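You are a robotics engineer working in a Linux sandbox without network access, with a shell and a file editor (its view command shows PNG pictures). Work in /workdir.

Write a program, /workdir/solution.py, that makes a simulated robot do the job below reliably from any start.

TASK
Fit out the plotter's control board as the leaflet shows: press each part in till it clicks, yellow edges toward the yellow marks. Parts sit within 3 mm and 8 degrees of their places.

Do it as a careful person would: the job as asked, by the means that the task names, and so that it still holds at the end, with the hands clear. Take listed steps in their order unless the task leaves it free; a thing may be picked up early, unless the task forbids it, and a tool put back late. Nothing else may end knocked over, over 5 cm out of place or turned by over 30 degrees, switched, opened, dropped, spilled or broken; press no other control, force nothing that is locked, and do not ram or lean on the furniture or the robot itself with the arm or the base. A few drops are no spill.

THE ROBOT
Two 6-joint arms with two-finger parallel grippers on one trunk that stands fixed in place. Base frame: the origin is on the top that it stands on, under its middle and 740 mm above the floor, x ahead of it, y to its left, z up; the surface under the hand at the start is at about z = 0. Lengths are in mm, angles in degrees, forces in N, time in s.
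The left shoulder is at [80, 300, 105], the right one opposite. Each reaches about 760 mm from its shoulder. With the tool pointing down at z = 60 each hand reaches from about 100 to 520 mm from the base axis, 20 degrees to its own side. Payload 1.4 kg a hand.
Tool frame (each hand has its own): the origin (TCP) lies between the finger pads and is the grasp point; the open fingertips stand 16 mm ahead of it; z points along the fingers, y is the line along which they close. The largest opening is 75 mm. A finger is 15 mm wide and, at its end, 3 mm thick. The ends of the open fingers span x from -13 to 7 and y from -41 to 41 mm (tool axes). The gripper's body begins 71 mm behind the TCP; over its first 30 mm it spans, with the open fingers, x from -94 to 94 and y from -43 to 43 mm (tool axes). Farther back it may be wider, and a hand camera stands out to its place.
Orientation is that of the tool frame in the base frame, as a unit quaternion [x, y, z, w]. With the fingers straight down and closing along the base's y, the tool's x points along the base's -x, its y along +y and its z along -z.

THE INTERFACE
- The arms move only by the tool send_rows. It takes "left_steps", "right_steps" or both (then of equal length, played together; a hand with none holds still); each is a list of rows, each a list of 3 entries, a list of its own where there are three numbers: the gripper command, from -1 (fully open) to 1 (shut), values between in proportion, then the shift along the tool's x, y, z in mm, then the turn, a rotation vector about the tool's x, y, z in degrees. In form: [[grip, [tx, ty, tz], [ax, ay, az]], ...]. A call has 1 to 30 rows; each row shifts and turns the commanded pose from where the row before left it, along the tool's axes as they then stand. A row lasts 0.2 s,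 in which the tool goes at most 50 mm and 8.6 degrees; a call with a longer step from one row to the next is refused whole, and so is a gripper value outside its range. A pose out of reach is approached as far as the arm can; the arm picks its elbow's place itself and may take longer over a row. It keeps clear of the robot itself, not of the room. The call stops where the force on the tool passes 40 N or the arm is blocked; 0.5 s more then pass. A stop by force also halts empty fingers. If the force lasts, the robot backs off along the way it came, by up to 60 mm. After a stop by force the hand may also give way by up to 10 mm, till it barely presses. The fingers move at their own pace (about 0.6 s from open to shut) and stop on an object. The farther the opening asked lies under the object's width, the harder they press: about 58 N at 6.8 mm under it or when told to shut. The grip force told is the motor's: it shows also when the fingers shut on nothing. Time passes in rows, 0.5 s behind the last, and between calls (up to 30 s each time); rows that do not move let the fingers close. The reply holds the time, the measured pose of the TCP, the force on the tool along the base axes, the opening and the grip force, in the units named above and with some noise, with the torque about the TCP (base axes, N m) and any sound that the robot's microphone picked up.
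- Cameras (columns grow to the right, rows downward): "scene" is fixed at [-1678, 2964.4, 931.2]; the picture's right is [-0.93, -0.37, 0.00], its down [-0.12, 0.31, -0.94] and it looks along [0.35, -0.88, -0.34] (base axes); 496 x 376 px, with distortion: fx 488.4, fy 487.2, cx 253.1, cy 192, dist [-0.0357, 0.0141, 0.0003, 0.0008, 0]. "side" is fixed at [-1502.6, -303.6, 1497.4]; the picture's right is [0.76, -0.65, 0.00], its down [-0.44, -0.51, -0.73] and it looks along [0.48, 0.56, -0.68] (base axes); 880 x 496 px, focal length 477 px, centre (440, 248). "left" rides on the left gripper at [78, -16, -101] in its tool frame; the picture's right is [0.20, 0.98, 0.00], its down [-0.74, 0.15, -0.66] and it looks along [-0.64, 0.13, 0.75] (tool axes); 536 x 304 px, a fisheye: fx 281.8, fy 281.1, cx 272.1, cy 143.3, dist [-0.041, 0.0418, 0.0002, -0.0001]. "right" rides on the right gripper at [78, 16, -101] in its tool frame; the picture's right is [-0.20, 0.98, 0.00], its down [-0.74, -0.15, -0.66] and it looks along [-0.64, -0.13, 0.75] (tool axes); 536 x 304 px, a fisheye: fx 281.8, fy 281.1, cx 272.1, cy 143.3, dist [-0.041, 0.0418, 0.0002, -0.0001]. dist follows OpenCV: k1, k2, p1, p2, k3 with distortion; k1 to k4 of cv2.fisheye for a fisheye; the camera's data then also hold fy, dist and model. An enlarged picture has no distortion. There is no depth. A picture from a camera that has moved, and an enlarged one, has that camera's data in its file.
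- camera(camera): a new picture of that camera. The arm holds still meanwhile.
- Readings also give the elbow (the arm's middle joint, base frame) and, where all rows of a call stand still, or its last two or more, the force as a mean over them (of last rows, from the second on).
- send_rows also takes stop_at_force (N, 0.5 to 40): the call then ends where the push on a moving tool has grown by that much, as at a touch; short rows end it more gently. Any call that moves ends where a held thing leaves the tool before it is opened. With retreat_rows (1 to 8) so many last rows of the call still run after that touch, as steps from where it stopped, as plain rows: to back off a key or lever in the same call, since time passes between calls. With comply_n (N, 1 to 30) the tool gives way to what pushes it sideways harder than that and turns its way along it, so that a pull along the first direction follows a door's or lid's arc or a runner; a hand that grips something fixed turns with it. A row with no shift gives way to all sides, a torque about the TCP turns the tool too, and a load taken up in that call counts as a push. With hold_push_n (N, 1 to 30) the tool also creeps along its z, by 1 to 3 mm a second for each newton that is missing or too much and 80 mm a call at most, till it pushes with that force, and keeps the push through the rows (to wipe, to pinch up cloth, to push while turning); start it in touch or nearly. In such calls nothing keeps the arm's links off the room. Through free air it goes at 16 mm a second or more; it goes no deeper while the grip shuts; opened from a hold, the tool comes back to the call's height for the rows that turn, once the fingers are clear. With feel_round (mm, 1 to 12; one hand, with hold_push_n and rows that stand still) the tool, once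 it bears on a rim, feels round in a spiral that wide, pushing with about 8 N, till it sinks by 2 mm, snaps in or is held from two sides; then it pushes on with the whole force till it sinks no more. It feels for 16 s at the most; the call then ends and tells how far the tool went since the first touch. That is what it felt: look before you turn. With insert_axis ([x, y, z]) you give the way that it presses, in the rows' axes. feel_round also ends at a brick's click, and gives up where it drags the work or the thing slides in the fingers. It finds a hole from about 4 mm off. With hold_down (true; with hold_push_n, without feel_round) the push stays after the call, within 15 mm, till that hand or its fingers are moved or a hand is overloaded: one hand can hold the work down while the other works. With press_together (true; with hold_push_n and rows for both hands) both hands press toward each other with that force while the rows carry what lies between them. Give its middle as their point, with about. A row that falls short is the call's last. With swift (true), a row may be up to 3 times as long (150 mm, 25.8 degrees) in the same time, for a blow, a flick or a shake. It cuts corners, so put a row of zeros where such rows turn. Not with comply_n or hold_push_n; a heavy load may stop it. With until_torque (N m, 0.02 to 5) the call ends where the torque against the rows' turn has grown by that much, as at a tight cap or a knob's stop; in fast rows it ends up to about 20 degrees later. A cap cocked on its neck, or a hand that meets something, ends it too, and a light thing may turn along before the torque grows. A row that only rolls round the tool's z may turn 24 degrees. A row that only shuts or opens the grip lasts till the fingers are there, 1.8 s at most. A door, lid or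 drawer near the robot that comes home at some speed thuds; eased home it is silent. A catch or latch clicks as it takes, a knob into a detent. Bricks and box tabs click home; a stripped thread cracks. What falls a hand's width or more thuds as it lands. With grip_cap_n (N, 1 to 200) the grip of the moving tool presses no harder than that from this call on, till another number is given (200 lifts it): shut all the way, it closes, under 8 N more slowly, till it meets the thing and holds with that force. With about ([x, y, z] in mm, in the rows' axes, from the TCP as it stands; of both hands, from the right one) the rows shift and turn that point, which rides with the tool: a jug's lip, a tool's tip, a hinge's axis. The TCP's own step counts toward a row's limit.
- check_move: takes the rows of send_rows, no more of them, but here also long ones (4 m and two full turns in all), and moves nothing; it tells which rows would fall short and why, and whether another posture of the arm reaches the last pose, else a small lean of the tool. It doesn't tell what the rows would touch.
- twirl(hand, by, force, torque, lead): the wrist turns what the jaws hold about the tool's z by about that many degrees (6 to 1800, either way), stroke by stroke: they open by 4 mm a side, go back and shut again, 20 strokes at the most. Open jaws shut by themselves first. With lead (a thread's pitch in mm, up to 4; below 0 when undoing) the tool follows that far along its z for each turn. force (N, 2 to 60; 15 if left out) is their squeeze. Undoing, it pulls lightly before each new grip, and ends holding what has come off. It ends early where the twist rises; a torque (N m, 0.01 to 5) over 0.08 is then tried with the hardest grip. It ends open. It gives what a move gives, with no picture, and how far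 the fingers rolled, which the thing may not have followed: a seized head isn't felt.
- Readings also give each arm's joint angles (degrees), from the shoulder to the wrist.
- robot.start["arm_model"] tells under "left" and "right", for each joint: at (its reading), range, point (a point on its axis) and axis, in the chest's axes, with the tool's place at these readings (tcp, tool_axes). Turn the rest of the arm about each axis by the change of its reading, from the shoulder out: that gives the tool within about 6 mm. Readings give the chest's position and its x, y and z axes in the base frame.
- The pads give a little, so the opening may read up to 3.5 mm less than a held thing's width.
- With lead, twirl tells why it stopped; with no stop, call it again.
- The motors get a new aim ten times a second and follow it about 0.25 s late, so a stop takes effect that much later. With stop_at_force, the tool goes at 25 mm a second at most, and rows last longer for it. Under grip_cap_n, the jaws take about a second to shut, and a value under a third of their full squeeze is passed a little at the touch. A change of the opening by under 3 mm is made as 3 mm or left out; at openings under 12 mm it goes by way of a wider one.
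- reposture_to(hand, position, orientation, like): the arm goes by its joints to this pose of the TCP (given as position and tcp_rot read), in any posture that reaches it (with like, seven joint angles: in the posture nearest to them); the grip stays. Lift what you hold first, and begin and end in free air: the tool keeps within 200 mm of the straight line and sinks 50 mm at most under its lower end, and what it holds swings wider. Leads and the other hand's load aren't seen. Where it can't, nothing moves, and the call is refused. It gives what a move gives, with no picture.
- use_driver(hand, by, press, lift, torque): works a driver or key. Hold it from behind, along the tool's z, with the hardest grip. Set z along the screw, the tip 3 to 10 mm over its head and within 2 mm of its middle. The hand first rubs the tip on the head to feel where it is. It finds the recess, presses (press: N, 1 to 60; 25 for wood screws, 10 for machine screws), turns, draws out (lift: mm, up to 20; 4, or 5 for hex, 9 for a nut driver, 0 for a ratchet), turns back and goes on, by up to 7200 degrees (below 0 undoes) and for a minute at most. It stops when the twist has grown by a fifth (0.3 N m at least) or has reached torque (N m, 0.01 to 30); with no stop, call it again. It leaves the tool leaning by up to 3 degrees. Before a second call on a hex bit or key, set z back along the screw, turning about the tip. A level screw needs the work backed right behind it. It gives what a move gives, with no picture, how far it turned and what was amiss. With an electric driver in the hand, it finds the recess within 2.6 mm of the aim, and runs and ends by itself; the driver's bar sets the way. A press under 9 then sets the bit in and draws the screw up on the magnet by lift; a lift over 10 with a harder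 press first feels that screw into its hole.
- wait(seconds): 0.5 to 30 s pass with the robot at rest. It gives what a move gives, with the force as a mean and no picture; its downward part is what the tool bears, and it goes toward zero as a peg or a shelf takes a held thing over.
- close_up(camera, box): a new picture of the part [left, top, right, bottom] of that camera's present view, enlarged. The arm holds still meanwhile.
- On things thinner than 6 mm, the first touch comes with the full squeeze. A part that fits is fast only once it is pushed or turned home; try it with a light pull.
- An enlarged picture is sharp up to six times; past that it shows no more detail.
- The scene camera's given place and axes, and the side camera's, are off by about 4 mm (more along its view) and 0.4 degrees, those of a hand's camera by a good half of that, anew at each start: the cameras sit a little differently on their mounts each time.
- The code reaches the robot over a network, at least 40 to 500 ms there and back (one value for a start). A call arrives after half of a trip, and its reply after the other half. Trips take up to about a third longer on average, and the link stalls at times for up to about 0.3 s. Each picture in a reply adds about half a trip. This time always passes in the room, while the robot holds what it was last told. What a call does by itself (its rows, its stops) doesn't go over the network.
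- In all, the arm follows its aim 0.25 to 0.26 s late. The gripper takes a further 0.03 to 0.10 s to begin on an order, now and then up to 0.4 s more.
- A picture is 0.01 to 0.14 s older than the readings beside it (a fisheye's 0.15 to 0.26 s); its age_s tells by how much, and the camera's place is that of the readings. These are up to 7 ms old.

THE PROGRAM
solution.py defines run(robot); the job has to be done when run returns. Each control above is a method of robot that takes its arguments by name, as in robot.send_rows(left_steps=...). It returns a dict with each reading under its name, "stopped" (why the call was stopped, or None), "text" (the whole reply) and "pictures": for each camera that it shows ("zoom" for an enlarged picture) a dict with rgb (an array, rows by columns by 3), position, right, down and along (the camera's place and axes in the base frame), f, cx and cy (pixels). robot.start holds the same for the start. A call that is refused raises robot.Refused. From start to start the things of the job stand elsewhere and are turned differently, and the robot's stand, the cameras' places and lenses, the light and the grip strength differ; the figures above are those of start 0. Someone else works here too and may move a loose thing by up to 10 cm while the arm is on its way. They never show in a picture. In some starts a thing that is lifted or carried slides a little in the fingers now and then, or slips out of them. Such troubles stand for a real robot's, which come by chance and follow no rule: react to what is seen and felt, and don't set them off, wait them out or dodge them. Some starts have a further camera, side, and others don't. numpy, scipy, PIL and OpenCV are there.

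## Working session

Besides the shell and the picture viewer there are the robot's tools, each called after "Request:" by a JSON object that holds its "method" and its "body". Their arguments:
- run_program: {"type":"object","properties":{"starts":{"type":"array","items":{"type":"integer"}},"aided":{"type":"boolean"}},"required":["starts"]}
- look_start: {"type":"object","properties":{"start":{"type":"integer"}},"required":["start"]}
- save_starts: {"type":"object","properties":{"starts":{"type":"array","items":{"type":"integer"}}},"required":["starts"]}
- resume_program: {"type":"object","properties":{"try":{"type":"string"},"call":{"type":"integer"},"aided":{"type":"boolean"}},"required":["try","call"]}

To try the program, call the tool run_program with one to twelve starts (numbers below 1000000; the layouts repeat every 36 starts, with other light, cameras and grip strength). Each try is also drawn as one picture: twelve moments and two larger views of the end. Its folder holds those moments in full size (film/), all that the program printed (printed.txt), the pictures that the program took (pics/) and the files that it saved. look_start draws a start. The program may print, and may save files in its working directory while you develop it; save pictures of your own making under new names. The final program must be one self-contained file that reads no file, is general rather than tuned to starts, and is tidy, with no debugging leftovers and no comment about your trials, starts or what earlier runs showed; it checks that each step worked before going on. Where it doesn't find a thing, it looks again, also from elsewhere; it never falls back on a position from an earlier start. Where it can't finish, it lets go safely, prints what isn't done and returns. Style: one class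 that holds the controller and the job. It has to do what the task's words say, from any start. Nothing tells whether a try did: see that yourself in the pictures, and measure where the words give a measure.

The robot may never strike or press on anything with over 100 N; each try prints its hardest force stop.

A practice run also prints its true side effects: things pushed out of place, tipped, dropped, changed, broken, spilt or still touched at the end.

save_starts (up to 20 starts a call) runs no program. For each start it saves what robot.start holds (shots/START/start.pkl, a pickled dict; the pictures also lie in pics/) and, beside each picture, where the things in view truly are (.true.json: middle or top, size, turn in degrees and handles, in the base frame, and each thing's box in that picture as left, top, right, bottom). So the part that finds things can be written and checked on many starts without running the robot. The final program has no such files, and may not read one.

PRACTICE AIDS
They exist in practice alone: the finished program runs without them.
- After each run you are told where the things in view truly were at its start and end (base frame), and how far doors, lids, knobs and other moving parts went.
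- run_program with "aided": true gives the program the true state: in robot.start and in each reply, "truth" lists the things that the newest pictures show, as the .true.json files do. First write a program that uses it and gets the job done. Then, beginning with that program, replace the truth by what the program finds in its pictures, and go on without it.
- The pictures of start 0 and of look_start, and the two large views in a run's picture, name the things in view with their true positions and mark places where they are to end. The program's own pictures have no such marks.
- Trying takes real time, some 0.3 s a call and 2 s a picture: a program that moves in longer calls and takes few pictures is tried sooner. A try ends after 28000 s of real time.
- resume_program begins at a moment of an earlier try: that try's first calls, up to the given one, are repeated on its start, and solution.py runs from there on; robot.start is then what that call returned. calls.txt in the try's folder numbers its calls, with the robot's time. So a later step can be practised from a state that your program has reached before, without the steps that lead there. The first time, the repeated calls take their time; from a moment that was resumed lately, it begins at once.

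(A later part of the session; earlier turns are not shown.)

```bash
cd /workdir; cat src/e_things.py src/i_jam.py; cat dev/harness.py
```

```text
# ---------------------------------------------------------------- the things of the job

BOARD_TOP = 18.
SOCKET_TOP = 9.3
SHAFT_TOP = 18.9
KINDS = {  # main colour and its patch's radius, height of the shoulder on the socket, the socket's colour, size and slots
    'controller': ('blue', 8, 6.2, 'black', (41, 20.6), [(0, s * 7.62, 37, 1.45) for s in (1, -1)]),
    'display': ('grey', 9, 6.2, 'black', (23.2, 29.8), [(0, s * 12.2, 19.2, 1.45) for s in (1, -1)]),
    'stepper': ('red', 5, 6.2, 'black', (18, 23.15), [(s * 6.35, 0, 1.45, 19.2) for s in (1, -1)]),
    'fuse': ('purple', 5, 6.4, 'black', (18.6, 5.1), [(s * 4.6, 0, 5.7, 1.3) for s in (1, -1)]),
    'relay': ('grey', 7, 7, 'black', (10.4, 18.1), [(0, s * 6.5, 6.5, 1.3) for s in (1, -1)]),
    'motor plug': ('green', 6, 8, 'green', (24.3, 11.2), [(0, 0, 20.4, 7.2)]),
    'power plug': ('orange', 5, 8, 'orange', (14.9, 11.2), [(0, 0, 10.8, 7.2)]),
    'knob': ('black', 6, 9.6, 'metal', (14, 14), [])}
KINDS = {kind: Record(**dict(zip(('colour', 'blob', 'shoulder', 'socket', 'size', 'slots'), row))) for kind, row in KINDS.items()}
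UNMARKED = ('fuse', 'knob')

# The leaflet's steps: which part goes where on the board.
STEPS = [('controller', -66, -42), ('display', 12, -40), ('stepper', -80, 6), ('stepper', -35, 6), ('stepper', 10, 6),
         ('fuse', 50, 6), ('relay', 90, 6), ('motor plug', -80, 52), ('motor plug', -35, 52), ('motor plug', 10, 52),
         ('power plug', 66, 52), ('knob', 80, -42)]
NESTS = [[('stepper', -60, 30), ('controller', 35, 30), ('fuse', -60, -30), ('stepper', -10, -30), ('stepper', 40, -30)],
         [('display', -52, 30), ('relay', 10, 30), ('motor plug', 60, 30), ('motor plug', -60, -30),
          ('power plug', -5, -30), ('motor plug', 50, -30)]]


def pin_rows(kind):
    """A module's two headers and their pins."""
    blocks = []
    for x, y, width, depth in KINDS[kind].slots:
        blocks += [block('black', span(x, width + 1.15), span(y, depth + 1.15), (6.2, 8.5), .2),
                   block('pins', span(x, width - .85), span(y, depth - .85), (0, 6.2))]
    return blocks


def plug(colour, width, ways):
    blocks = [block(colour, width, 13, (8, 23.8), .6), block(colour, width - 2.35, 6.7, (0, 8.6), .3),
              block('yellow', width - 1.5, (-6.85, -2.65), (19.7, 24.05), .2)]
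    for x in (np.arange(ways) - (ways - 1) / 2) * 5:
        blocks += [block('black', span(x, 3.3), span(2, 4.05), (23.8, 23.82)),
                   block('metal', span(x, 3.4), (-6.8, -6.5), span(14.65, 3.4), 0, 1)]
    return blocks


@lru_cache(None)
def part_shape(kind):
    """A part's frame has its origin under its middle, z up and the yellow edge toward -y."""
    return make_shape({
        'controller': [block('blue', 44, 18.4, (8.5, 10.1), .15), block('metal', (-6, 13.9), 11.9, (10.1, 18), .4),
                       block('metal', (-22.45, -14.4), 7.6, (10.1, 13.55), .7),
                       block('yellow', 26.15, (-9.6, -6.1), (8.8, 12.15), .3), *pin_rows('controller')],
        'display': [block('white', 38.3, 29.25, (8.5, 9.95), .15), block('white', 36.3, 20.2, (9.95, 16.5), .4),
                    block('black', 31.1, 15, (16.5, 16.52)), block('yellow', 24.1, (-14.9, -10.1), (8.85, 12.05), .3),
                    *pin_rows('display')],
        'stepper': [block('red', 15.4, 20.45, (8.5, 10.35), .15), block('yellow', 9.1, (-10.22, -5.5), (10.25, 15.05), .3),
                    block('red', 11.1, (-4.7, 9.1), (10.35, 13.65), .1), *pin_rows('stepper'),
                    *(block('metal', span(2.69 * k, 1.33), (-4.6, 9.05), (13.65, 25.12)) for k in range(-2, 3))],
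        'fuse': [block('purple', 18.2, 4.4, (6.45, 17.5), .3), block('purple', 18.7, 5.5, (17.5, 19.27), .3),
                 *(block('metal', span(x, 5.25), .82, (-.05, 6.45)) for x in (4.57, -4.57))],
        'relay': [block('grey', 15.55, 22.2, (7, 31.95), .7), block('yellow', 14.8, (-11.35, -6.2), (25.9, 32.2), .2),
                  *(block('metal', 6.2, span(y, .8), (0, 7)) for y in (6.5, -6.5))],
        'motor plug': plug('green', 22.2, 4),
        'power plug': plug('orange', 12.65, 2),
        'knob': [block('black', 19, 19, (0, 17.5), .4, 2)]}[kind], .8)


def socket(kind, x, y, material, wall, top):
    (width, depth), slots = KINDS[kind].size, KINDS[kind].slots
    return [block(material, span(x, width + 2 * wall), span(y, depth + 2 * wall), (0, top)),
            *(block('metal', span(x + a, w), span(y + b, d), span(top, .02)) for a, b, w, d in slots)]


@lru_cache(None)
def board_shape():
    """The board's frame has y away from the yellow marks and z = 0 on its top."""
    blocks = [block('pcb', 225, 150, (-1.6, 0)), block('metal', 250, 170, (-16.6, -13.4), .8),
              block('metal', 293.8, 23.6, (-16.6, -14.7), .3)]
    for kind, x, y in STEPS:
        blocks += socket(kind, x, y, KINDS[kind].socket, 0, 7.7 if kind == 'knob' else SOCKET_TOP)
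        if kind == 'knob':
            blocks.append(block('metal', span(x, 5.8), span(y, 5.8), (7.7, SHAFT_TOP), 0, 2))
        if kind not in UNMARKED:
            width, depth = KINDS[kind].size
            blocks.append(block('yellow', span(x, width + .4), span(y - depth / 2 - 3.5, 5.3), (0, .01)))
    for s, x in ((1, 100.1), (-1, -103)):
        blocks += [block('black', span(x, 6.9), span(36, 6.9), (0, 9), 0, 2),
                   block('metal', span(s * 137.2, 7.9), 7.9, (-14.7, -11.3), .4, 2),
                   *(block('metal', span(s * 106.1, 4.4), span(y, 4.4), (-13.4, 2.05), 0, 2) for y in (69.1, -69.1))]
    return make_shape(blocks, 2.)


@lru_cache(None)
def holder_shape(number):
    nests = [part for kind, x, y in NESTS[number] for part in socket(kind, x, y, 'pink', 2.5, 15.3)]
    return make_shape([block('pink', 176, 120, (0, 5), .5), *nests], 2.)


def seats_of(kind, x, y):
    """The poses in the board's frame that a fitted part may have."""
    rim = SHAFT_TOP if kind == 'knob' else SOCKET_TOP
    return shift(x, y, rim - KINDS[kind].shoulder) @ turn(2, np.arange(0, 360, {'knob': 15, 'fuse': 180}.get(kind, 360)))


@lru_cache(None)
def resting_poses(kind):
    """The poses in which a part lies steadily on a level top."""
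    if kind == 'knob':
        return np.eye(4)[None]
    shape = part_shape(kind)
    planes = np.unique(ConvexHull(shape.corners).equations.round(4), axis=0)
    heights = -planes @ np.r_[shape.centre, 1]
    feet = shape.centre + heights[:, None] * planes[:, :3]
    margins = [min(-(foot @ other[:3] + other[3]) / norm(np.cross(other[:3], plane[:3])) for other in planes
                   if abs(other[:3] @ plane[:3]) < .999) for foot, plane in zip(feet, planes)]
    return np.array([shift(0, 0, height) @ inv(facing(-plane[:3])) @ shift(-shape.centre)
                     for plane, height, margin in zip(planes, heights, margins) if margin > .3 * height])


def top_tints(shape, main):
    """Points for a search by colour: on a flat thing's top, round it, and on its coloured blocks."""
    low, high = shape.low[0], shape.high[0]
    xs, ys, z = np.linspace(low[0] + 4, high[0] - 4, 9), np.linspace(low[1] + 4, high[1] - 4, 7), high[2:]
    inside = grid(xs, ys, z)
    inside = inside[shape.material[cast(shape, 5000 * Z, inside - 5000 * Z)[1]] == main]
    ring = np.r_[grid(xs, (low[1] - 6, high[1] + 6), z), grid((low[0] - 6, high[0] + 6), ys, z)]
    marked = np.isin(shape.material[:-1], (M.yellow, M.black, M.orange))
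    marks = np.c_[(shape.low + shape.high)[marked, :2] / 2, shape.high[marked, 2]]
    return (np.r_[inside, ring, marks], np.r_[[main] * (len(inside) + len(ring)), shape.material[:-1][marked]],
            np.repeat([1, -1, 1.5], [len(inside), len(ring), len(marks)]))


def finger_outline(width, camera):
    """The edges of both open fingertips that stand out for the hand's own camera."""
    ends = np.array([((6.6, 3.37, 12.8), (6.6, 7.77, -12)), ((6.6, 7.77, -12), (6.6, 13.5, -25.7)),
                     ((6.6, 0, 14.8), (6.6, 1, 14.8)), ((6.6, 1.5, 15.56), (6.6, 2.2, 15.56)),
                     ((6.6, 0, 14.8), (-4.9, 0, 14.8)), ((-4.9, 0, 14.8), (-26.2, 0, -11.2))])
    a, b = np.repeat(ends + (0, width / 2, 0), 8, 0).swapaxes(0, 1)
    point, tangent = a + (b - a) * np.tile(np.linspace(.15, .85, 8), len(ends))[:, None], unit(b - a)
    index = np.arange(2 * len(point))
    return Record(centre=camera, lines=Record(index=index, point=np.r_[point, point * (1, -1, 1)],
                                              tangent=np.r_[tangent, tangent * (1, -1, 1)], inner=index, outer=index + 1))


@lru_cache(None)
def leaflet_shape():
    """The leaflet's frame has its origin at the middle of its foot, and y up the sheet."""
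    return make_shape([block('white', 420, (0, 297), (-1, 0))], 6.)


def leaflet_tints():
    xs, ys = np.linspace(-200, 200, 17), np.linspace(10, 287, 12)
    margin, inside = np.r_[grid(xs, (6, 291), (0,)), grid((-204, 204), ys, (0,))], grid(xs[::2], ys[::2], (0,))
    foot, ring = grid(xs, (-3,), (9, 25)), np.r_[grid(xs, (307,), (0,)), grid((-219, 219), ys, (0,))]
    counts = [len(points) for points in (margin, inside, foot, ring)]
    return np.r_[margin, inside, foot, ring], np.repeat([M.white, M.table, M.table, M.white], counts), np.repeat([1, -.5, 1, -1], counts)
# ---------------------------------------------------------------- parts whose prongs are jammed through the board

HALF_BOARD = np.array([112.5, 75])
STROKE = 5


def prongs(kind):
    """The corners of what a part plugs in with, at the height of its shoulder."""
    row = KINDS[kind]
    return np.concatenate([grid(span(x, w - .8), span(y, d - .8), (row.shoulder,)) for x, y, w, d in row.slots or [(0, 0, *row.size)]])


def way_out(kind, T):
    """How far a part at T in the board's frame has to slide till its prongs are clear of the board."""
    corners = carry(T, prongs(kind))[..., :2]
    return np.minimum(HALF_BOARD - corners.min(-2), HALF_BOARD + corners.max(-2)).min(-1)


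def contour(shape):
    """Points round a shape as seen from above."""
    low, high = shape.low.min(0), shape.high.max(0)
    xs, ys = (np.linspace(low[k], high[k], int(high[k] - low[k])) for k in (0, 1))
    return np.r_[grid(xs, ys[[0, -1]], (0,)), grid(xs[[0, -1]], ys, (0,))]


def gap_map(solids, height):
    """A quick look-up of the gap from the solids, for points at one height in the board's frame."""
    image = gap(grid(np.arange(-160, 161.), np.arange(-130, 131.), (height,)), solids).reshape(321, 261)
    return lambda points: sample(image, points[..., 1::-1].reshape(-1, points.shape[-2], 2) + (130, 160)).reshape(points.shape[:-1])


def strokes(kind, T, obstacles, sockets):
    """The ways to slide a jammed part a little with one finger while the other bears on a socket: their frames
    with y along the push, the places of the socket's wall and the part's back along that, their risks and the new poses."""
    rim, corners = contour(part_shape(kind)), prongs(kind)[:, :2]
    angles, asides = grid(np.arange(0, 360, 7.5), (0, -4.5, 4.5)).T
    lines = shift(*T[:2, 3], 0) @ turn(2, angles) @ shift(np.outer(asides, X))
    points = carry(inv(lines) @ T, rim)
    back, front = (s * np.where(np.abs(points[..., 0]) < 8, s * points[..., 1], 0).min(1) for s in (1, -1))
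    places = np.arange(-80., 80)
    strip = carry(lines @ shift(np.outer(back, Y)), grid((-8, -5, -2, 2, 5, 8), places, (0,)))
    blocked, firm = ((look_up(strip) < .2).reshape(len(lines), 6, -1) for look_up in (obstacles, sockets))
    clear = ~np.lib.stride_tricks.sliding_window_view(blocked.any(1), 7, 1).any(2)
    places = places[3:-7]
    wall = blocked.any(1)[:, 3:-7] & clear[:, 4:] & firm[:, 2:4].any(1)[:, :-10] & clear[:, places.searchsorted(-4), None]
    wall &= (places < -12) & (places > STROKE - 78) | (places > (front - back + STROKE)[:, None]) & (places < 68)
    brace = back + .5 + places[np.where(wall, np.abs(places), 99).argmin(1)]
    fingers = lines @ shift(np.array([[brace + 5, brace + 7.5], [back - 5, back - 7.5]])[..., None] * Y)
    space = np.max([obstacles(carry(fingers, grid(s * np.linspace(-10.4, 8.3, 5), (-2.2, 2.2), (0,)))).min(-1).max(1).min(0)
                    for s in (1, -1)], 0)
    slant = np.abs((inv(lines) @ T)[:, 0, :2]).min(1)
    risk = np.abs(asides) / 4 + 12 * np.maximum(slant - .45, 0) + 2.5 * np.maximum(1.2 - space, 0) ** 2
    lines, brace, back, risk = (values[wall.any(1)] for values in (lines, brace, back, risk))
    moved = inv(lines) @ T
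    for _ in range(STROKE):
        points = carry(moved, rim)
        depth = np.where(np.abs(points[..., 0]) < 6.5, points[..., 1], 99)
        contact = np.exp((depth.min(1, keepdims=True) - depth) / .3)
        lever = (contact * points[..., 0]).sum(1) / contact.sum(1) - moved[:, 0, 3]
        angle = np.degrees(lever / max((corners ** 2).sum(1).mean(), 100))
        moved = shift(moved[:, :3, 3] + Y) @ turn(2, angle) @ pose(moved[:, :3, :3])
    return lines, brace, back, risk, lines @ moved


def likeness(lines, others):
    """For each stroke, roughly how many of some others are the same."""
    change = lines[:, None] - others
    return np.exp(-.5 * (norm(change[..., :2, 3]) / 2) ** 2 - .5 * (norm(change[..., :2, 1]) / .2) ** 2).sum(1)


def first_strokes(kind, T, solids, tried):
    """Yields strokes that begin a short way to the board's edge, the best first. Strokes that were tried count as longer."""
    board, rim = board_shape(), contour(part_shape(kind))
    tall = (board.high[:, 2] > 7) & (board.low[:, 2] == 0) & (board.axis < 0)
    sockets = gap_map([*map(cuboid, board.low[tall], board.high[tall])], 3)
    obstacles, count = gap_map(solids, 2.4), itertools.count()
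    queue, known = [(0, 0, next(count), T, None)], set()
    while queue and len(known) < 4000:
        _, cost, _, T, first = heapq.heappop(queue)
        if first and way_out(kind, T) < 0:
            yield first
            queue = [entry for entry in queue if entry[4] is not first]
            heapq.heapify(queue)
            known = set()
            continue
        key = (*np.round(T[:2, 3] / 2.5), round(twist(T)[2] % 180 / 15))
        if key not in known:
            known.add(key)
            lines, brace, back, risk, poses = strokes(kind, T, obstacles, sockets)
            if len(poses):
                space, left, risk = obstacles(carry(poses, rim)).min(1), way_out(kind, poses), risk + 12 * likeness(lines, tried)
                for k in np.nonzero(space > min(-1.5, obstacles(carry(T, rim)).min() - .2))[0]:
                    total = cost + STROKE + min(left[k], 0) + max(2 - space[k], 0) ** 2.5 + risk[k]
                    heapq.heappush(queue, (total + 2 * max(left[k], 0), total, next(count), poses[k],
                                           first or Record(line=lines[k], brace=brace[k], back=back[k], end=poses[k])))
import os,sys,pickle,time,json,traceback
os.environ['OMP_NUM_THREADS']='1'
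from main import *
import main
cv2.setNumThreads(1)
np.set_printoptions(suppress=True,precision=1,linewidth=200)
NAMES={'controller module':'controller','display module':'display','stepper driver module':'stepper','purple fuse':'fuse','relay':'relay','motor plug':'motor plug','power plug':'power plug','menu knob':'knob'}
class Tap:
    def __init__(s,robot,dev): s.robot=robot; s.dev=dev; s.start=robot.start; s.Refused=robot.Refused; s.calls=0; s.f=open('moves.pkl','wb')
    def __getattr__(s,name):
        def call(**k):
            s.calls+=1
            try: r=getattr(s.robot,name)(**k)
            except s.Refused as e: s.dev.log('  REFUSED',name,str(e)[:150]); raise
            for t in r.get('truth') or []: s.dev.see(t)
            s.dev.last_truth=r.get('truth') or s.dev.last_truth
            if name=='check_move':
                if 'would meet' in r['text']: s.dev.log('  check:',r['text'][:150])
            elif name not in('camera','close_up'):
                pickle.dump((s.calls,name,k,{a:b for a,b in r.items() if a not in('pictures',)},{h:c.copy() for h,c in s.dev.command.items()}),s.f); s.f.flush()
                odd=[l for l in r['text'].split('\n') if not l.startswith(('time','left_','right_','chest','stops so far','left joints allow','right joints allow'))]
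                if odd: s.dev.log('  >>',' | '.join(odd)[:200].replace('; the commanded pose is now the measured one',''))
            return r
        return call
def bare(v):
    return v and Record(**{**vars(v),'cache':{}})
def up(T): return T[2,:3]
_scored=main.scored; LAST=[]
def scored_(shape,view,found):
    r=_scored(shape,view,found); LAST.append(r); del LAST[:-60]; return r
main.scored=scored_
_refine=main.refine; RLAST=[]
def refine_(*a,**k):
    r=_refine(*a,**k); RLAST.append(r); del RLAST[:-5]; return r
main.refine=refine_
def sc(r): return 'fit %.2f col %.2f yel %.0f sh %.2f n%d'%(r.fit,r.colour,r.yellow,r.share,r.count)
class TimeUp(Exception): pass
class GiveUp(Exception): pass
class Dev(Fitter):
    def see(s,t):
        s.known=[u for u in s.known if not(u['name']==t['name'] and norm(np.subtract(u['centre'],t['centre']))<4)]+[t]
    n=0; tag=''; last_truth=[]; stop_at=None
    def __init__(s,robot,state=None):
        s.logf=open('log.txt','w'); s.t0=time.time(); s.truth={}; s.fitsf=open('fits.pkl','wb')
        now=robot.start
        tap=Tap(robot,s)
        if state: tap.start=pickle.load(open(os.path.dirname(state)+'/start.pkl','rb'))
        s.known=list(tap.start.get('truth') or []); super().__init__(tap)
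        pickle.dump({k:v for k,v in tap.start.items()},open('start.pkl','wb'))
        if state:
            s.load(state); tap.calls=s.calls_
            if 'left_position' in now: s.readings=now
    def log(s,*a):
        print(f"[{s.readings['time']:.0f} c{s.robot.calls} v{s.n-1}]",*a,file=s.logf,flush=True)
    def picture(s,hand,target=None,radius=0.):
        v=super().picture(hand,target,radius); v.n=s.n; v.tag=s.tag; v.target=target; v.mount=s.mount[hand].copy(); v.call=s.robot.calls; v.truth=s.last_truth
        w=bare(v); w.rgb=cv2.imencode('.jpg',v.rgb,[1,97])[1]; w.blockers=v.blockers
        pickle.dump(w,open(f'view{s.n:03d}.pkl','wb')); s.n+=1
        return v
    def fitted(s,kind,T,**k): pickle.dump((s.n-1,kind,T.copy(),k),s.fitsf); s.fitsf.flush()
    def near_truth(s,kind,c,fresh=False):
        t=[t for t in (s.last_truth if fresh else s.known) if NAMES.get(t['name'])==kind]
        if not t: return '-'
        t=min(t,key=lambda t:norm(t['centre']-c)); return f"d{(c-t['centre']).round().astype(int)} tilt {t.get('tilt')} yaw {t.get('yaw')}"
    def pp(s,p): return f"{p.kind} {middle(p).round().astype(int)} up{up(p.T)} low {lowest(p.shape,p.T):.1f} y{p.yellow:.1f} | {s.near_truth(p.kind,middle(p))}"
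    def calibrate(s):
        s.tag='calib'; super().calibrate(); s.log('calibrated',s.board[:2,3],len(s.sightings)); s.save('calib.pkl')
    def overlook(s,w):
        s.tag='over'; v=super().overlook(w); s.log('overlook',v.hand,v.eye[:3,3].round()); return v
    def examine(s,point,kinds,earlier):
        s.tag='exam'; p,e=super().examine(point,kinds,earlier)
        if p: s.fitted(p.kind,p.T)
        s.log('examine',point.round(),kinds,'best %.2f'%max(r.score for r in LAST[-8*len(kinds):]),s.pp(p) if p else 'NONE '+s.near_truth(kinds[0],point)); return p,e
    def study(s,p):
        s.tag='study'; super().study(p); s.fitted(p.kind,p.T); s.log('  study','ok' if p.sure else 'FAILED',s.pp(p))
    def search(s,*a,**k):
        s.log('search',a); super().search(*a,**k); s.log('searched; missing',dict(s.missing()),'holders',list(s.holders))
    def track(s,hand,p,*a):
        s.tag='track'; T=p.T
        try: super().track(hand,p,*a)
        finally: s.fitted(p.kind,LAST[-1].T,prior=T); s.log('    track',sc(LAST[-1]),difference(p.T,T,p.shape.centre))
    def inspect(s,hand,p,*a):
        s.tag='inspect'; T=p.held
        try: return super().inspect(hand,p,*a)
        finally: s.fitted(p.kind,LAST[-1].T,held=p.held); s.log('    inspect',sc(LAST[-1]),difference(p.held,T,p.shape.centre),'y%.1f'%p.yellow)
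    def take(s,hand,p,way):
        s.log('  take',hand,s.pp(p),'w %.1f cost %.0f'%(way.width,way.cost),'down %.2f'%(p.T@way.tool)[2,2]); super().take(hand,p,way)
    def clasp(s,hand,p,way):
        e=difference(s.tool(hand),p.T@way.tool)
        s.shut=[]
        try: super().clasp(hand,p,way)
        finally: s.log('    clasp w %.1f/%.1f'%(s.shut[0] if s.shut else -1,way.width),'now %.1f'%s.width(hand),'ov %.1f'%way.overlap,'err',(p.T@way.tool)[:3,:3].T@e[:3],'sag',s.sag[hand])
    shut=[]
    def set_width(s,hand,w,**k):
        super().set_width(hand,w,**k); s.shut=s.shut+[s.width(hand)]
    def hand_over(s,p,way,j):
        s.log('  hand_over',p.hand,'w %.1f cost %.0f'%(way.width,way.cost),'angle %.0f'%np.degrees(np.arccos(inv(p.held)[:3,2]@way.tool[:3,2])),j.round()); super().hand_over(p,way,j)
    def set_aside(s,p): s.log('  set_aside',p.kind); super().set_aside(p)
    def sight_socket(s,hand,seat):
        s.tag='seat'; v,B=super().sight_socket(hand,seat); s.fitted('board',B); s.pair=(getattr(s,'pair',[])+[(v,B,RLAST[-1].fit)])[-2:]; return v,B
    def sight_fit(s,p,seat,hands,doubt=1):
        held=p.held; s.pair=[]
        try: g=super().sight_fit(p,seat,hands,doubt)
        finally:
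            if s.pair:
                (v0,B0,f0),(v1,B1,f1)=s.pair[0],s.pair[-1]
                pickle.dump((v0.n,p.kind,p.T.copy(),{}),s.fitsf); s.fitted(p.kind,B1@inv(B0)@p.T)
        e=inv(g)@p.T
        s.log('    fit b %.2f %.2f p %.2f'%(f0,f1,max(r.fit for r in RLAST[-1:])),'rel',e[:3,3],twist(e),'held',difference(p.held,held,p.shape.centre)[:3],'F',s.readings[p.hand+'_force']); return g
    def land(s,p,goal,drifts,tol):
        n=len(drifts); super().land(p,goal,drifts,tol)
        s.log('    land',len(drifts)-n,'astray %.2f'%astray(p,goal),' '.join('%.1f,%.1f'%(d[0],d[1]) for d in drifts[n-(n==1):]))
    def watch(s,p,T):
        r=super().watch(p,T); c=carry(T,p.shape.centre); e=s.eye(OTHER[p.hand])[:3,3]-c; o=unit(carry(T@inv(p.held),s.mount[p.hand][:3,3])-c)
        s.log('    watch',len(r),'d %.0f el %.2f own el %.2f cos %.2f'%(norm(e),unit(e)[2],o[2],unit(e)@o)); return r
    def wait(s,t):
        super().wait(t); s.log('      wait',[(s.width(h),round(s.tool(h)[2,3],1),s.readings[h+'_force'][2]) for h in SIDE])
        if time.time()-s.t0>s.limit: raise TimeUp
    def sight_jam(s,h,p):
        s.tag='jam'
        try: B,T=super().sight_jam(h,p)
        finally: s.fitted(p.kind,LAST[-1].T)
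        s.log('  jam',p.kind,T[:2,3],'%.0f out %.1f'%(twist(T)[2],way_out(p.kind,T)),sc(LAST[-1]),s.near_truth(p.kind,middle(p),True)); return B,T
    def stroke_grip(s,k):
        r=super().stroke_grip(k); s.log('    stroke',k.line[:2,1],'brace %.1f back %.1f'%(k.brace,k.back),r and (r[0],round(r[2],1))); return r
    def shove(s,p): s.log('  shove',s.pp(p)); super().shove(p)
    def pokes(s,h,*a): r=super().pokes(h,*a); s.log('    pokes',h,len(r[0])); return r
    def confirm(s,p,*a):
        try: super().confirm(p,*a)
        finally: s.fitted(p.kind,LAST[-1].T); s.log('  confirm',p.step,s.clicked,sc(LAST[-1]),s.near_truth(p.kind,middle(p),True))
    def bear(s,hand,j,force,*a,**k):
        r=super().bear(hand,j,force,*a,**k)
        if norm(force)>7: s.log('    bear',force,difference(s.tool(hand),forward(s.arm[hand],j))[:3],s.readings[hand+'_force'])
        return r
    def insert(s,p,step,seat):
        T=s.board@seat@inv(p.held); s.log('  insert',p.hand,p.kind,'down %.2f str %.0f'%(T[2,2],strength(s.arm[p.hand],backward(s.arm[p.hand],T)))); super().insert(p,step,seat)
    limit=1e9; patience=99
    def advance(s,step):
        if time.time()-s.t0>s.limit: raise TimeUp
        if s.setbacks>s.patience: raise GiveUp
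        s.save(f'state{s.robot.calls:04d}.pkl'); s.log('STEP',step,STEPS[step][0],'cpu %.0f real %.0f'%(time.process_time(),time.time()-s.t0))
        try: super().advance(step)
        except s.troubles as e: s.log('  SETBACK',repr(e)[:110],[f.name for f in traceback.extract_tb(e.__traceback__) if 'main' in f.filename][1:]); raise
    def recover(s):
        try: super().recover()
        except s.troubles as e: s.log('  SETBACK in recover',repr(e)[:110],[f.name for f in traceback.extract_tb(e.__traceback__) if 'main' in f.filename]); raise
    def save(s,name):
        s.calls_=s.robot.calls
        d={k:v for k,v in vars(s).items() if k not in('robot','troubles','logf','fitsf','t0','pair')}
        d['readings']={k:v for k,v in s.readings.items() if k!='pictures'}
        d['parts']=[Record(**{**vars(p),'shape':None,'view':bare(p.view) if not p.sure else None}) for p in s.parts]; d['overviews']=[bare(v) for v in s.overviews]
        pickle.dump(d,open(name,'wb'))
    def load(s,name):
        if name in SIDE: return Fitter.load(s,name)
        vars(s).update(pickle.load(open(name,'rb')))
        for p in s.parts: vars(p).update({**vars(new_part(p.kind,p.T)),**vars(p),'shape':part_shape(p.kind)})
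def surveyed(robot,cls=Dev):
    f=cls(robot); index=json.load(open('/workdir/dev/states/index.json')); fl=float(robot.start['pictures']['scene']['position'][0])
    f.number=next(k for k,v in index.items() if v==fl)
    keep={k:getattr(f,k) for k in('readings','command','unsure','grip','n')}
    f.load(f'/workdir/dev/states/{f.number}.pkl'); vars(f).update(keep)
    for h in SIDE: f.park(h)
    return f
def fresh(limit=2000,patience=5):
    def body(f):
        f.calibrate(); f.search(); f.save('survey.pkl'); steps(f,limit=limit,patience=patience)
    return guarded(body,Dev)
def guarded(body,make=surveyed):
    def run(robot):
        f=make(robot)
        try: body(f)
        except TimeUp: f.log('TIME UP')
        except Exception: f.log('EXC',traceback.format_exc()[-900:])
        f.log('END cpu %.0f real %.0f mem %.0f'%(time.process_time(),time.time()-f.t0,__import__('resource').getrusage(0).ru_maxrss/1024))
    return run
def steps(f,which=range(12),limit=2400,patience=5):
    f.limit,f.patience=limit,patience
    for step in which:
        try: f.accomplish(step)
        except GiveUp:
            f.log('GAVE UP',step); f.finish()
            f.parts=[p for p in f.parts if not(p.step is None and f.jammed(p))]
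    f.finish(); f.log('DONE',sorted(p.step for p in f.parts if p.step is not None))
```

```bash
cd /workdir; cat src/m_arm.py src/n_look.py
```

```text
# ---------------------------------------------------------------- the controller and the job

class Setback(Exception):
    """A step did not come off."""


NOMINAL = {hand: arm_model(hand) for hand in SIDE}
USUAL_ERRORS = np.array([0, 0, -1, 0, 0, 0, .05, .2, .35, 0, 0, -.6, 0, 0])
ERROR_SPREAD = np.array([1.5, 1.5, 2.5, 3, 3, 3.5, .05, .2, .5, 6, 5, 3, .6, .7])
DEADBAND = np.array([.2, .45, .35, .28, .35, .3])
FIXED = np.array([cuboid((-40, -35, 0), (35, 35, 900))]
                 + [cuboid((0, y - 50, 0), (110, y + 50, 150)) for y in (300, -300)]
                 + [cuboid((15, y - 105, 0), (105, y + 105, 22)) for y in (300, -300)] + [cuboid((-60, -52, 0), (45, 52, 15))])
PARKED = np.array([5., -30, 105, 75, 90, 0])
LOOKOUT = np.array([45., -5, 105, 70, 90, 0])
CRUISE = 60.
HOVER = 45.
APPROACH = 65.
HANDOVER = 25.


class Fitter:
    def __init__(self, robot):
        self.robot, self.readings, pictures = robot, robot.start, robot.start['pictures']
        self.random = np.random.default_rng(0)
        self.troubles = Setback, robot.Refused, ValueError, IndexError, cv2.error
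        self.arm = {hand: arm_model(hand, USUAL_ERRORS) for hand in SIDE}
        self.command = {hand: self.joints(hand) for hand in SIDE}
        self.sag = {hand: np.zeros(6) for hand in SIDE}
        self.unsure = set(SIDE)
        self.grip = {hand: -1. for hand in SIDE}
        self.lens = {hand: lens_of(pictures[hand]) for hand in SIDE}
        self.mount = {hand: inv(forward(NOMINAL[hand], self.joints(hand))) @ camera_pose(pictures[hand]) for hand in SIDE}
        self.gain = {hand: BENCH / bench_colour([pictures[hand]['rgb']]) for hand in SIDE}
        self.sightings, self.overviews, self.board, self.holders, self.parts = [], [], None, {}, []
        self.clicked, self.setbacks, self.strokes = False, 0, np.zeros((0, 4, 4))
        self.leaflet = placed(shift(440, 0, 0) @ turn(1, 20), cuboid((0, -700, -100), (300, 700, 400)))

    # ------------------------------------------------------------ the arms

    def joints(self, hand):
        rotation = Rotation.from_quat(self.readings[hand + '_tcp_rot']).as_matrix()
        joints = backward(NOMINAL[hand], pose(rotation, self.readings[hand + '_position']))
        coarse = np.delete(self.readings[hand + '_joint angles'], 2)
        return joints if np.abs(joints - coarse).max() < 1 else coarse

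    def tool(self, hand):
        return forward(self.arm[hand], self.joints(hand))

    def width(self, hand):
        return self.readings[hand + '_width']

    def listen(self):
        heard = self.readings.get('heard', '')
        self.clicked = (self.clicked or 'snap' in heard or 'click' in heard) and 'pop' not in heard

    def anchor(self, hand):
        """Sets the command to where the arm stands, since rows are counted from it."""
        joints = self.joints(hand)
        T = forward(NOMINAL[hand], joints)
        self.command[hand] = joints
        with suppress(self.robot.Refused):
            self.readings = self.robot.reposture_to(hand=hand, position=T[:3, 3].tolist(), like=np.insert(joints, 2, 0).tolist(),
                                                    orientation=Rotation.from_matrix(T[:3, :3]).as_quat().tolist())
            self.unsure.discard(hand)

    def rows(self, hand, commands):
        tools = forward(NOMINAL[hand], np.r_[[self.command[hand]], commands])
        return {hand + '_steps': [[self.grip[hand], step[:3, 3].tolist(), twist(step).tolist()]
                                  for step in inv(tools[:-1]) @ tools[1:]]}

    def send(self, hand, stops, speed=45., **options):
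        """Plays joint commands from stop to stop, in rows no longer than speed. Tells whether they all ran."""
        commands = np.concatenate([paced(NOMINAL[hand], a, b, speed) for a, b in zip([self.command[hand], *stops], stops)])
        for part in np.split(commands, range(30, len(commands), 30)):
            rows = self.rows(hand, part)
            near_other = norm(forward(self.arm[hand], part)[:, :3, 3] - self.tool(OTHER[hand])[:3, 3]).min() < 350
            if near_other and len(part) > 4 and 'would meet' in self.robot.check_move(**rows)['text']:
                return False
            self.readings = self.robot.send_rows(**rows, **options)
            self.listen()
            self.command[hand] = part[-1]
            if self.readings['stopped'] or 'out of reach' in self.readings['text']:
                self.command[hand] = self.joints(hand)
                self.unsure.add(hand)
                return False
        return True

    def follow(self, hand, stops):
        """Goes through the given joint angles, with the command ahead by what friction and weight take."""
        stops = stops + self.sag[hand] + DEADBAND * np.clip(np.diff([self.joints(hand), *stops], axis=0) / .15, -1, 1)
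        if not self.send(hand, [*stops, stops[-1]]):
            raise Setback('the arm was stopped on its way')

    def settle(self, hand, goal, tolerance):
        """Creeps up on joint angles till the fingertips are within the tolerance."""
        stuck = np.zeros(6)
        for _ in range(5):
            before = self.joints(hand)
            error = difference(forward(self.arm[hand], goal), self.tool(hand), 10 * Z)
            if norm(error[:3]) < tolerance and norm(error[3:]) < 1.2 * tolerance:
                return
            way = np.sign(goal - before) * (np.abs(goal - before) > tolerance * np.array([.06, .06, .06, .12, .15, .3]))
            lead = np.maximum(way * (self.command[hand] - self.sag[hand] - before), .7 * DEADBAND) + stuck
            self.send(hand, [np.where(way, goal + self.sag[hand] + way * lead, self.command[hand])] * 2)
            stuck = .25 * DEADBAND * (np.abs(self.joints(hand) - before) < .02) * np.abs(way)

    def glide(self, hand, T, speed=12., tolerance=None):
        """Takes the tool along a straight line to a pose nearby."""
        start = self.tool(hand)
        step = difference(T, start)
        shares = np.linspace(0, 1, int(norm(step[:3]) / speed) + 2)[1:]
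        stops = backward(self.arm[hand], np.array([nudge(start, share * step, np.zeros(3)) for share in shares]))
        if slack(self.arm[hand], stops).min() < -1:
            raise Setback('the pose is out of reach')
        self.follow(hand, stops)
        if tolerance:
            self.settle(hand, stops[-1], tolerance)

    def lift(self, hand, rise):
        """Takes the tool straight up, as far as the arm gets."""
        poses = shift(np.outer(np.linspace(0, rise, 12), Z)) @ self.tool(hand)
        reached = np.cumprod(slack(self.arm[hand], backward(self.arm[hand], poses[1:])) > -1).sum()
        self.glide(hand, poses[reached])

    def descend(self, hand, T, tolerance=.5):
        """Goes to a place above a pose, and from there straight down to it."""
        self.travel(hand, backward(self.arm[hand], shift(0, 0, HOVER) @ T))
        self.glide(hand, shift(0, 0, 12) @ T, 12, tolerance)
        self.glide(hand, T, 5, tolerance)

    def wait(self, seconds):
        self.readings = self.robot.wait(seconds=seconds)

    def bear(self, hand, joints, force, rows=1, **options):
        """Commands the arm so that, at these joint angles, the fingertips bear on something with this force."""
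        return self.send(hand, [joints + jacobian(self.arm[hand], joints) @ force / STIFFNESS] * rows, 20, **options)

    def set_width(self, hand, width, **options):
        self.grip[hand] = float(np.clip(1 - 2 * width / OPEN, -1, 1))
        self.send(hand, [self.command[hand]], **options)

    def load(self, hand):
        return next((part for part in self.parts if part.hand == hand), None)

    def arm_solids(self, hand, joints=None):
        upper, fore, wrist, tool = links(self.arm[hand], self.joints(hand) if joints is None else joints)
        return np.r_[placed(tool, gripper_solids(hand, round(self.width(hand), 1))),
                     [placed(wrist, cuboid((-35, -45, -40), (110, 45, 45))), placed(fore, cuboid((0, -40, 0), (275, 40, 95))),
                      placed(upper, cuboid((-35, -45, 0), (35, 45, 300)))]]

    def clearance(self, hand, joints, solids, floor=0., loaded=True):
        """The least gap between the arm with its load and the solids or a level floor, for each set of joint angles."""
        points, part = np.r_[finger_points(round(self.width(hand)))[::7], body_points(hand)], self.load(hand)
        if part and loaded:
            points = np.r_[points, carry(part.held, part.shape.corners[::3])]
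        points, limbs = carry(forward(self.arm[hand], joints), points), arm_points(self.arm[hand], joints)
        return np.min([gap(points, solids).min(-1), points[..., 2].min(-1) - floor, own_room(joints) + min(3 * self.setbacks, 20),
                       gap(limbs[..., 4:, :], solids).min(-1) - 40], 0)

    def bench(self):
        """How far the bench top goes to the right and to the left; the board is at its middle."""
        return np.array([-410, 410]) if self.board is None else self.board[1, 3] + np.array([-650, 650])

    def furniture(self):
        beyond = [cuboid((-900, y, -900), (2000, y + 900, 2000)) for y in self.bench() + (-915, 15)]
        return np.r_[FIXED, beyond, [self.leaflet]]

    def surroundings(self, hand):
        return np.r_[self.furniture(), self.arm_solids(OTHER[hand]) - (0, 0, 0, 25)]

    def route(self, hand, goal):
        """Joint angles to pass through on a free way to the goal."""
        start, solids, arm = self.joints(hand), self.surroundings(hand), self.arm[hand]
        ends = self.clearance(hand, np.array([start, goal]), solids, 55)

        def free(a, b):
            way = np.linspace(a, b, int(np.abs(b - a).max() / 2.5) + 3)
            tcp = forward(arm, np.r_[way, [start, goal]])[:, :3, 3]
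            wanted = np.minimum(15, (ends - 2 + .2 * norm(tcp[:-2, None] - tcp[-2:])).min(1))
            return (self.clearance(hand, way, solids, 55) > wanted).all()

        if free(start, goal):
            return [goal]
        trees = [[start]], [[goal]]
        for count in range(600):
            near_end, far_end = trees[count % 2], trees[1 - count % 2]
            spread = self.random.uniform(2, 10 + count / 4)
            point = (start + self.random.uniform(-.1, 1.1) * (goal - start) if count % 3 else near_end[0][0])
            point = point + spread * (self.random.normal(size=6) - (0, .7, 0, 0, 0, 0))
            if slack(arm, point) > 2:
                near_way, far_way = (min(tree, key=lambda way: norm(way[-1] - point)) for tree in (near_end, far_end))
                if free(near_way[-1], point):
                    near_end.append(near_way + [point])
                    if free(point, far_way[-1]):
                        way = (near_way + [point] + far_way[::-1])[::1 if count % 2 == 0 else -1]
                        for k in range(len(way) - 2, 0, -1):
                            if free(way[k - 1], way[k + 1]):
                                del way[k]
                        return way[1:]
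        raise Setback('there is no free way for the arm')

    def travel(self, hand, goal):
        """Moves through free air to the given joint angles, and notes how far the joints sag there."""
        if slack(self.arm[hand], goal) < -1:
            raise Setback('the pose is out of reach')
        if hand in self.unsure:
            self.anchor(hand)
        stops = [self.joints(hand), *self.route(hand, goal)]
        far = np.abs(goal - stops[0]).max() > 12
        if far:
            self.sag[hand] = np.zeros(6)
        self.follow(hand, stops[1:])
        if far:
            sag = self.command[hand] - self.joints(hand) - DEADBAND * np.clip(goal - stops[-2], -1, 1)
            self.sag[hand] = np.clip(sag - np.clip(sag, -.25, .25), -2, 2)

    def effort(self, hand, joints):
        """Roughly the seconds that it takes to go to these joint angles."""
        return np.abs(joints - self.joints(hand)).max(-1) / 35

    def parking(self, hand):
        options = PARKED - np.outer((0,) if self.board is None else (55, 40, 25, 10, 0), np.eye(6)[0])
        return options[np.argmax(np.minimum(self.clearance(hand, options, self.furniture(), loaded=False), 30))]

    def park(self, hand):
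        """Takes a hand up and out of the other's way. Where that other hand bars the way, it goes first."""
        if np.abs(self.joints(hand) - self.parking(hand)).max() > 3:
            try:
                self.travel(hand, self.parking(hand))
            except Setback:
                self.travel(OTHER[hand], self.parking(OTHER[hand]))
                self.travel(hand, self.parking(hand))
    # ------------------------------------------------------------ the cameras

    def eye(self, hand):
        return self.tool(hand) @ self.mount[hand]

    def picture(self, hand, target=None, radius=0.):
        """The hand camera's whole view, or a close-up of a ball round the target."""
        if target is None:
            picture = self.robot.camera(camera=hand)['pictures'][hand]
        else:
            point = carry(inv(self.eye(hand)), target)
            half = np.clip(self.lens[hand].focal[0] * radius / norm(point), 36, HEIGHT / 2)
            middle = np.clip(pixels(self.lens[hand], point), half, self.lens[hand].size - half)
            picture = self.robot.close_up(camera=hand, box=np.r_[middle - half, middle + half].tolist())['pictures']['zoom']
        view = Record(hand=hand, rgb=picture['rgb'], lens=lens_of(picture), width=self.width(hand), gain=self.gain[hand],
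                      joints=self.joints(hand), cache={},
                      blockers=np.r_[gripper_solids(hand, 0)[:9], self.arm_solids(OTHER[hand]), self.arm_solids(hand)[-1:], FIXED[:3]])
        return self.update(view)

    def update(self, view):
        """Places a view by the latest calibration."""
        view.tool = forward(self.arm[view.hand], view.joints)
        view.blockers[:9] = placed(view.tool, gripper_solids(view.hand, round(view.width, 1))[:9])
        view.eye = view.tool @ self.mount[view.hand]
        return view

    def postures(self, hand, eyes):
        """The free joint angles that put the camera at some of these poses."""
        joints = backward(self.arm[hand], eyes @ inv(self.mount[hand]))
        joints = joints[slack(self.arm[hand], joints) > 4][:300]
        return joints[self.clearance(hand, joints, self.surroundings(hand), 45) > 12]

    def vantages(self, hand, target, distance, heights=(35, 80), count=1500):
        """Free joint angles at which the camera has the target well before its fingers."""
        height = self.random.uniform(*heights, count)
        bearing, roll = self.random.uniform(0, 360, (2, count))
        return self.postures(hand, shift(target) @ turn(2, bearing) @ turn(1, 90 + height) @ shift(0, 0, -distance)
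                             @ turn(2, roll) @ turn(0, -14))

    def sees(self, hand, joints, points):
        """Which points the camera has in plain view at these joint angles."""
        eye = forward(self.arm[hand], joints) @ self.mount[hand]
        local = carry(inv(eye), points)
        seen = (local[:, 2] > 50) & within(self.lens[hand], pixels(self.lens[hand], local), 5)
        solids = np.r_[self.arm_solids(hand, joints)[[*range(9), -1]], FIXED, [self.leaflet], self.arm_solids(OTHER[hand])[8:]]
        seen[seen] = ~hidden(eye[:3, 3], points[seen], solids, 2)
        return seen

    # ------------------------------------------------------------ calibration

    def calibrate_mount(self, hand):
        """Finds where the camera sits on the hand from the look of the open fingers."""
        self.set_width(hand, OPEN)
        view = self.picture(hand, carry(self.tool(hand), 5 * Z), 56)
        fingers = finger_outline(view.width, self.mount[hand][:3, 3])
        fit = max((refine(fingers, [view], belief(view.tool, 3, .15), view.tool @ shift(.75 * a, b, .65 * a), (10, 8, 5, 3, 2, 2))
                   for a in (-3, -1, 1, 3) for b in (-3, -1, 1, 3)), key=lambda found: found.fit)
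        if fit.fit > .55:
            self.mount[hand] = inv(fit.T) @ view.eye
        return fit.fit > .55

    def note_board(self, view, board):
        """Takes a sight of the board into the arms' errors and the board's place."""
        self.sightings.append((view.hand, view.joints, inv(view.eye) @ board))
        seen = {hand: [s for s in self.sightings if s[0] == hand] for hand in SIDE}

        def misfit(x):
            errors = []
            for hand, own in zip(SIDE, x[2:].reshape(2, -1)):
                errors.append((own - USUAL_ERRORS) / ERROR_SPREAD)
                if seen[hand]:
                    _, joints, boards = map(np.array, zip(*seen[hand]))
                    boards = forward(arm_model(hand, own), joints) @ self.mount[hand] @ boards
                    errors.append((difference(boards, shift(*x[:2], BOARD_TOP) @ turn(2, -90)) / np.repeat([1, .22], 3)).ravel())
            return np.concatenate(errors)

        guess = np.r_[(board if self.board is None else self.board)[:2, 3], self.arm['left'].errors, self.arm['right'].errors]
        x = least_squares(misfit, guess, loss='soft_l1', f_scale=2, max_nfev=15, x_scale='jac').x
        self.board = shift(*x[:2], BOARD_TOP) @ turn(2, -90)
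        self.arm = {hand: arm_model(hand, own) for hand, own in zip(SIDE, x[2:].reshape(2, -1))}
        self.update(view)

    def sight_board(self, view, spreads):
        """Looks for the board in a view, and learns from it if it shows well."""
        shape = board_shape()
        guess = shift(300, 0, BOARD_TOP) @ turn(2, -90) if self.board is None else self.board
        for _ in range(3):
            start = swarm(*top_tints(shape, M.pcb), [view], guess, spreads, self.random, size=2000, rounds=8)[0]
            found = refine(shape, [view], belief(start, 30, 10), reaches=(8, 6, 4, 3, 2, 2))
            if found.fit > .58 and found.count > 600:
                self.note_board(view, found.T)
                return True
        return False

    def calibrate(self):
        for hand in SIDE:
            mounted = self.calibrate_mount(hand)
            self.park(hand)
            if not mounted:
                self.calibrate_mount(hand)
        for hand in SIDE:
            for heading in (0, -20, 20, -35):
                self.travel(hand, LOOKOUT + (heading, 0, 0, 0, 0, 0))
                self.overviews.append(self.picture(hand))
                if self.sight_board(self.overviews[-1], (50, 150, 10, 2, 2, 6) if self.board is None else (25, 25, 12, 3, 3, 4)):
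                    break
            else:
                raise Setback('the board is not to be seen')
            self.park(OTHER[hand])
            for distance in (270, 210, 300, 200, 260, 240, 280, 330):
                earlier = np.array([joints for by, joints, _ in self.sightings if by == hand])
                options = self.vantages(hand, self.board[:3, 3], distance)
                if len(earlier) < 5 and len(options):
                    novelty = norm((options[:, None] - earlier) * (1, 1, 1, 1, 1, .4)).min(1)
                    with suppress(Setback):
                        self.travel(hand, options[np.argmax(novelty - 15 * self.effort(hand, options))])
                        self.sight_board(self.picture(hand, self.board[:3, 3], 150), (6, 6, 5, 1, 1, 1))
                        if distance > 250:
                            self.overviews.append(self.picture(hand))
            self.park(hand)
```

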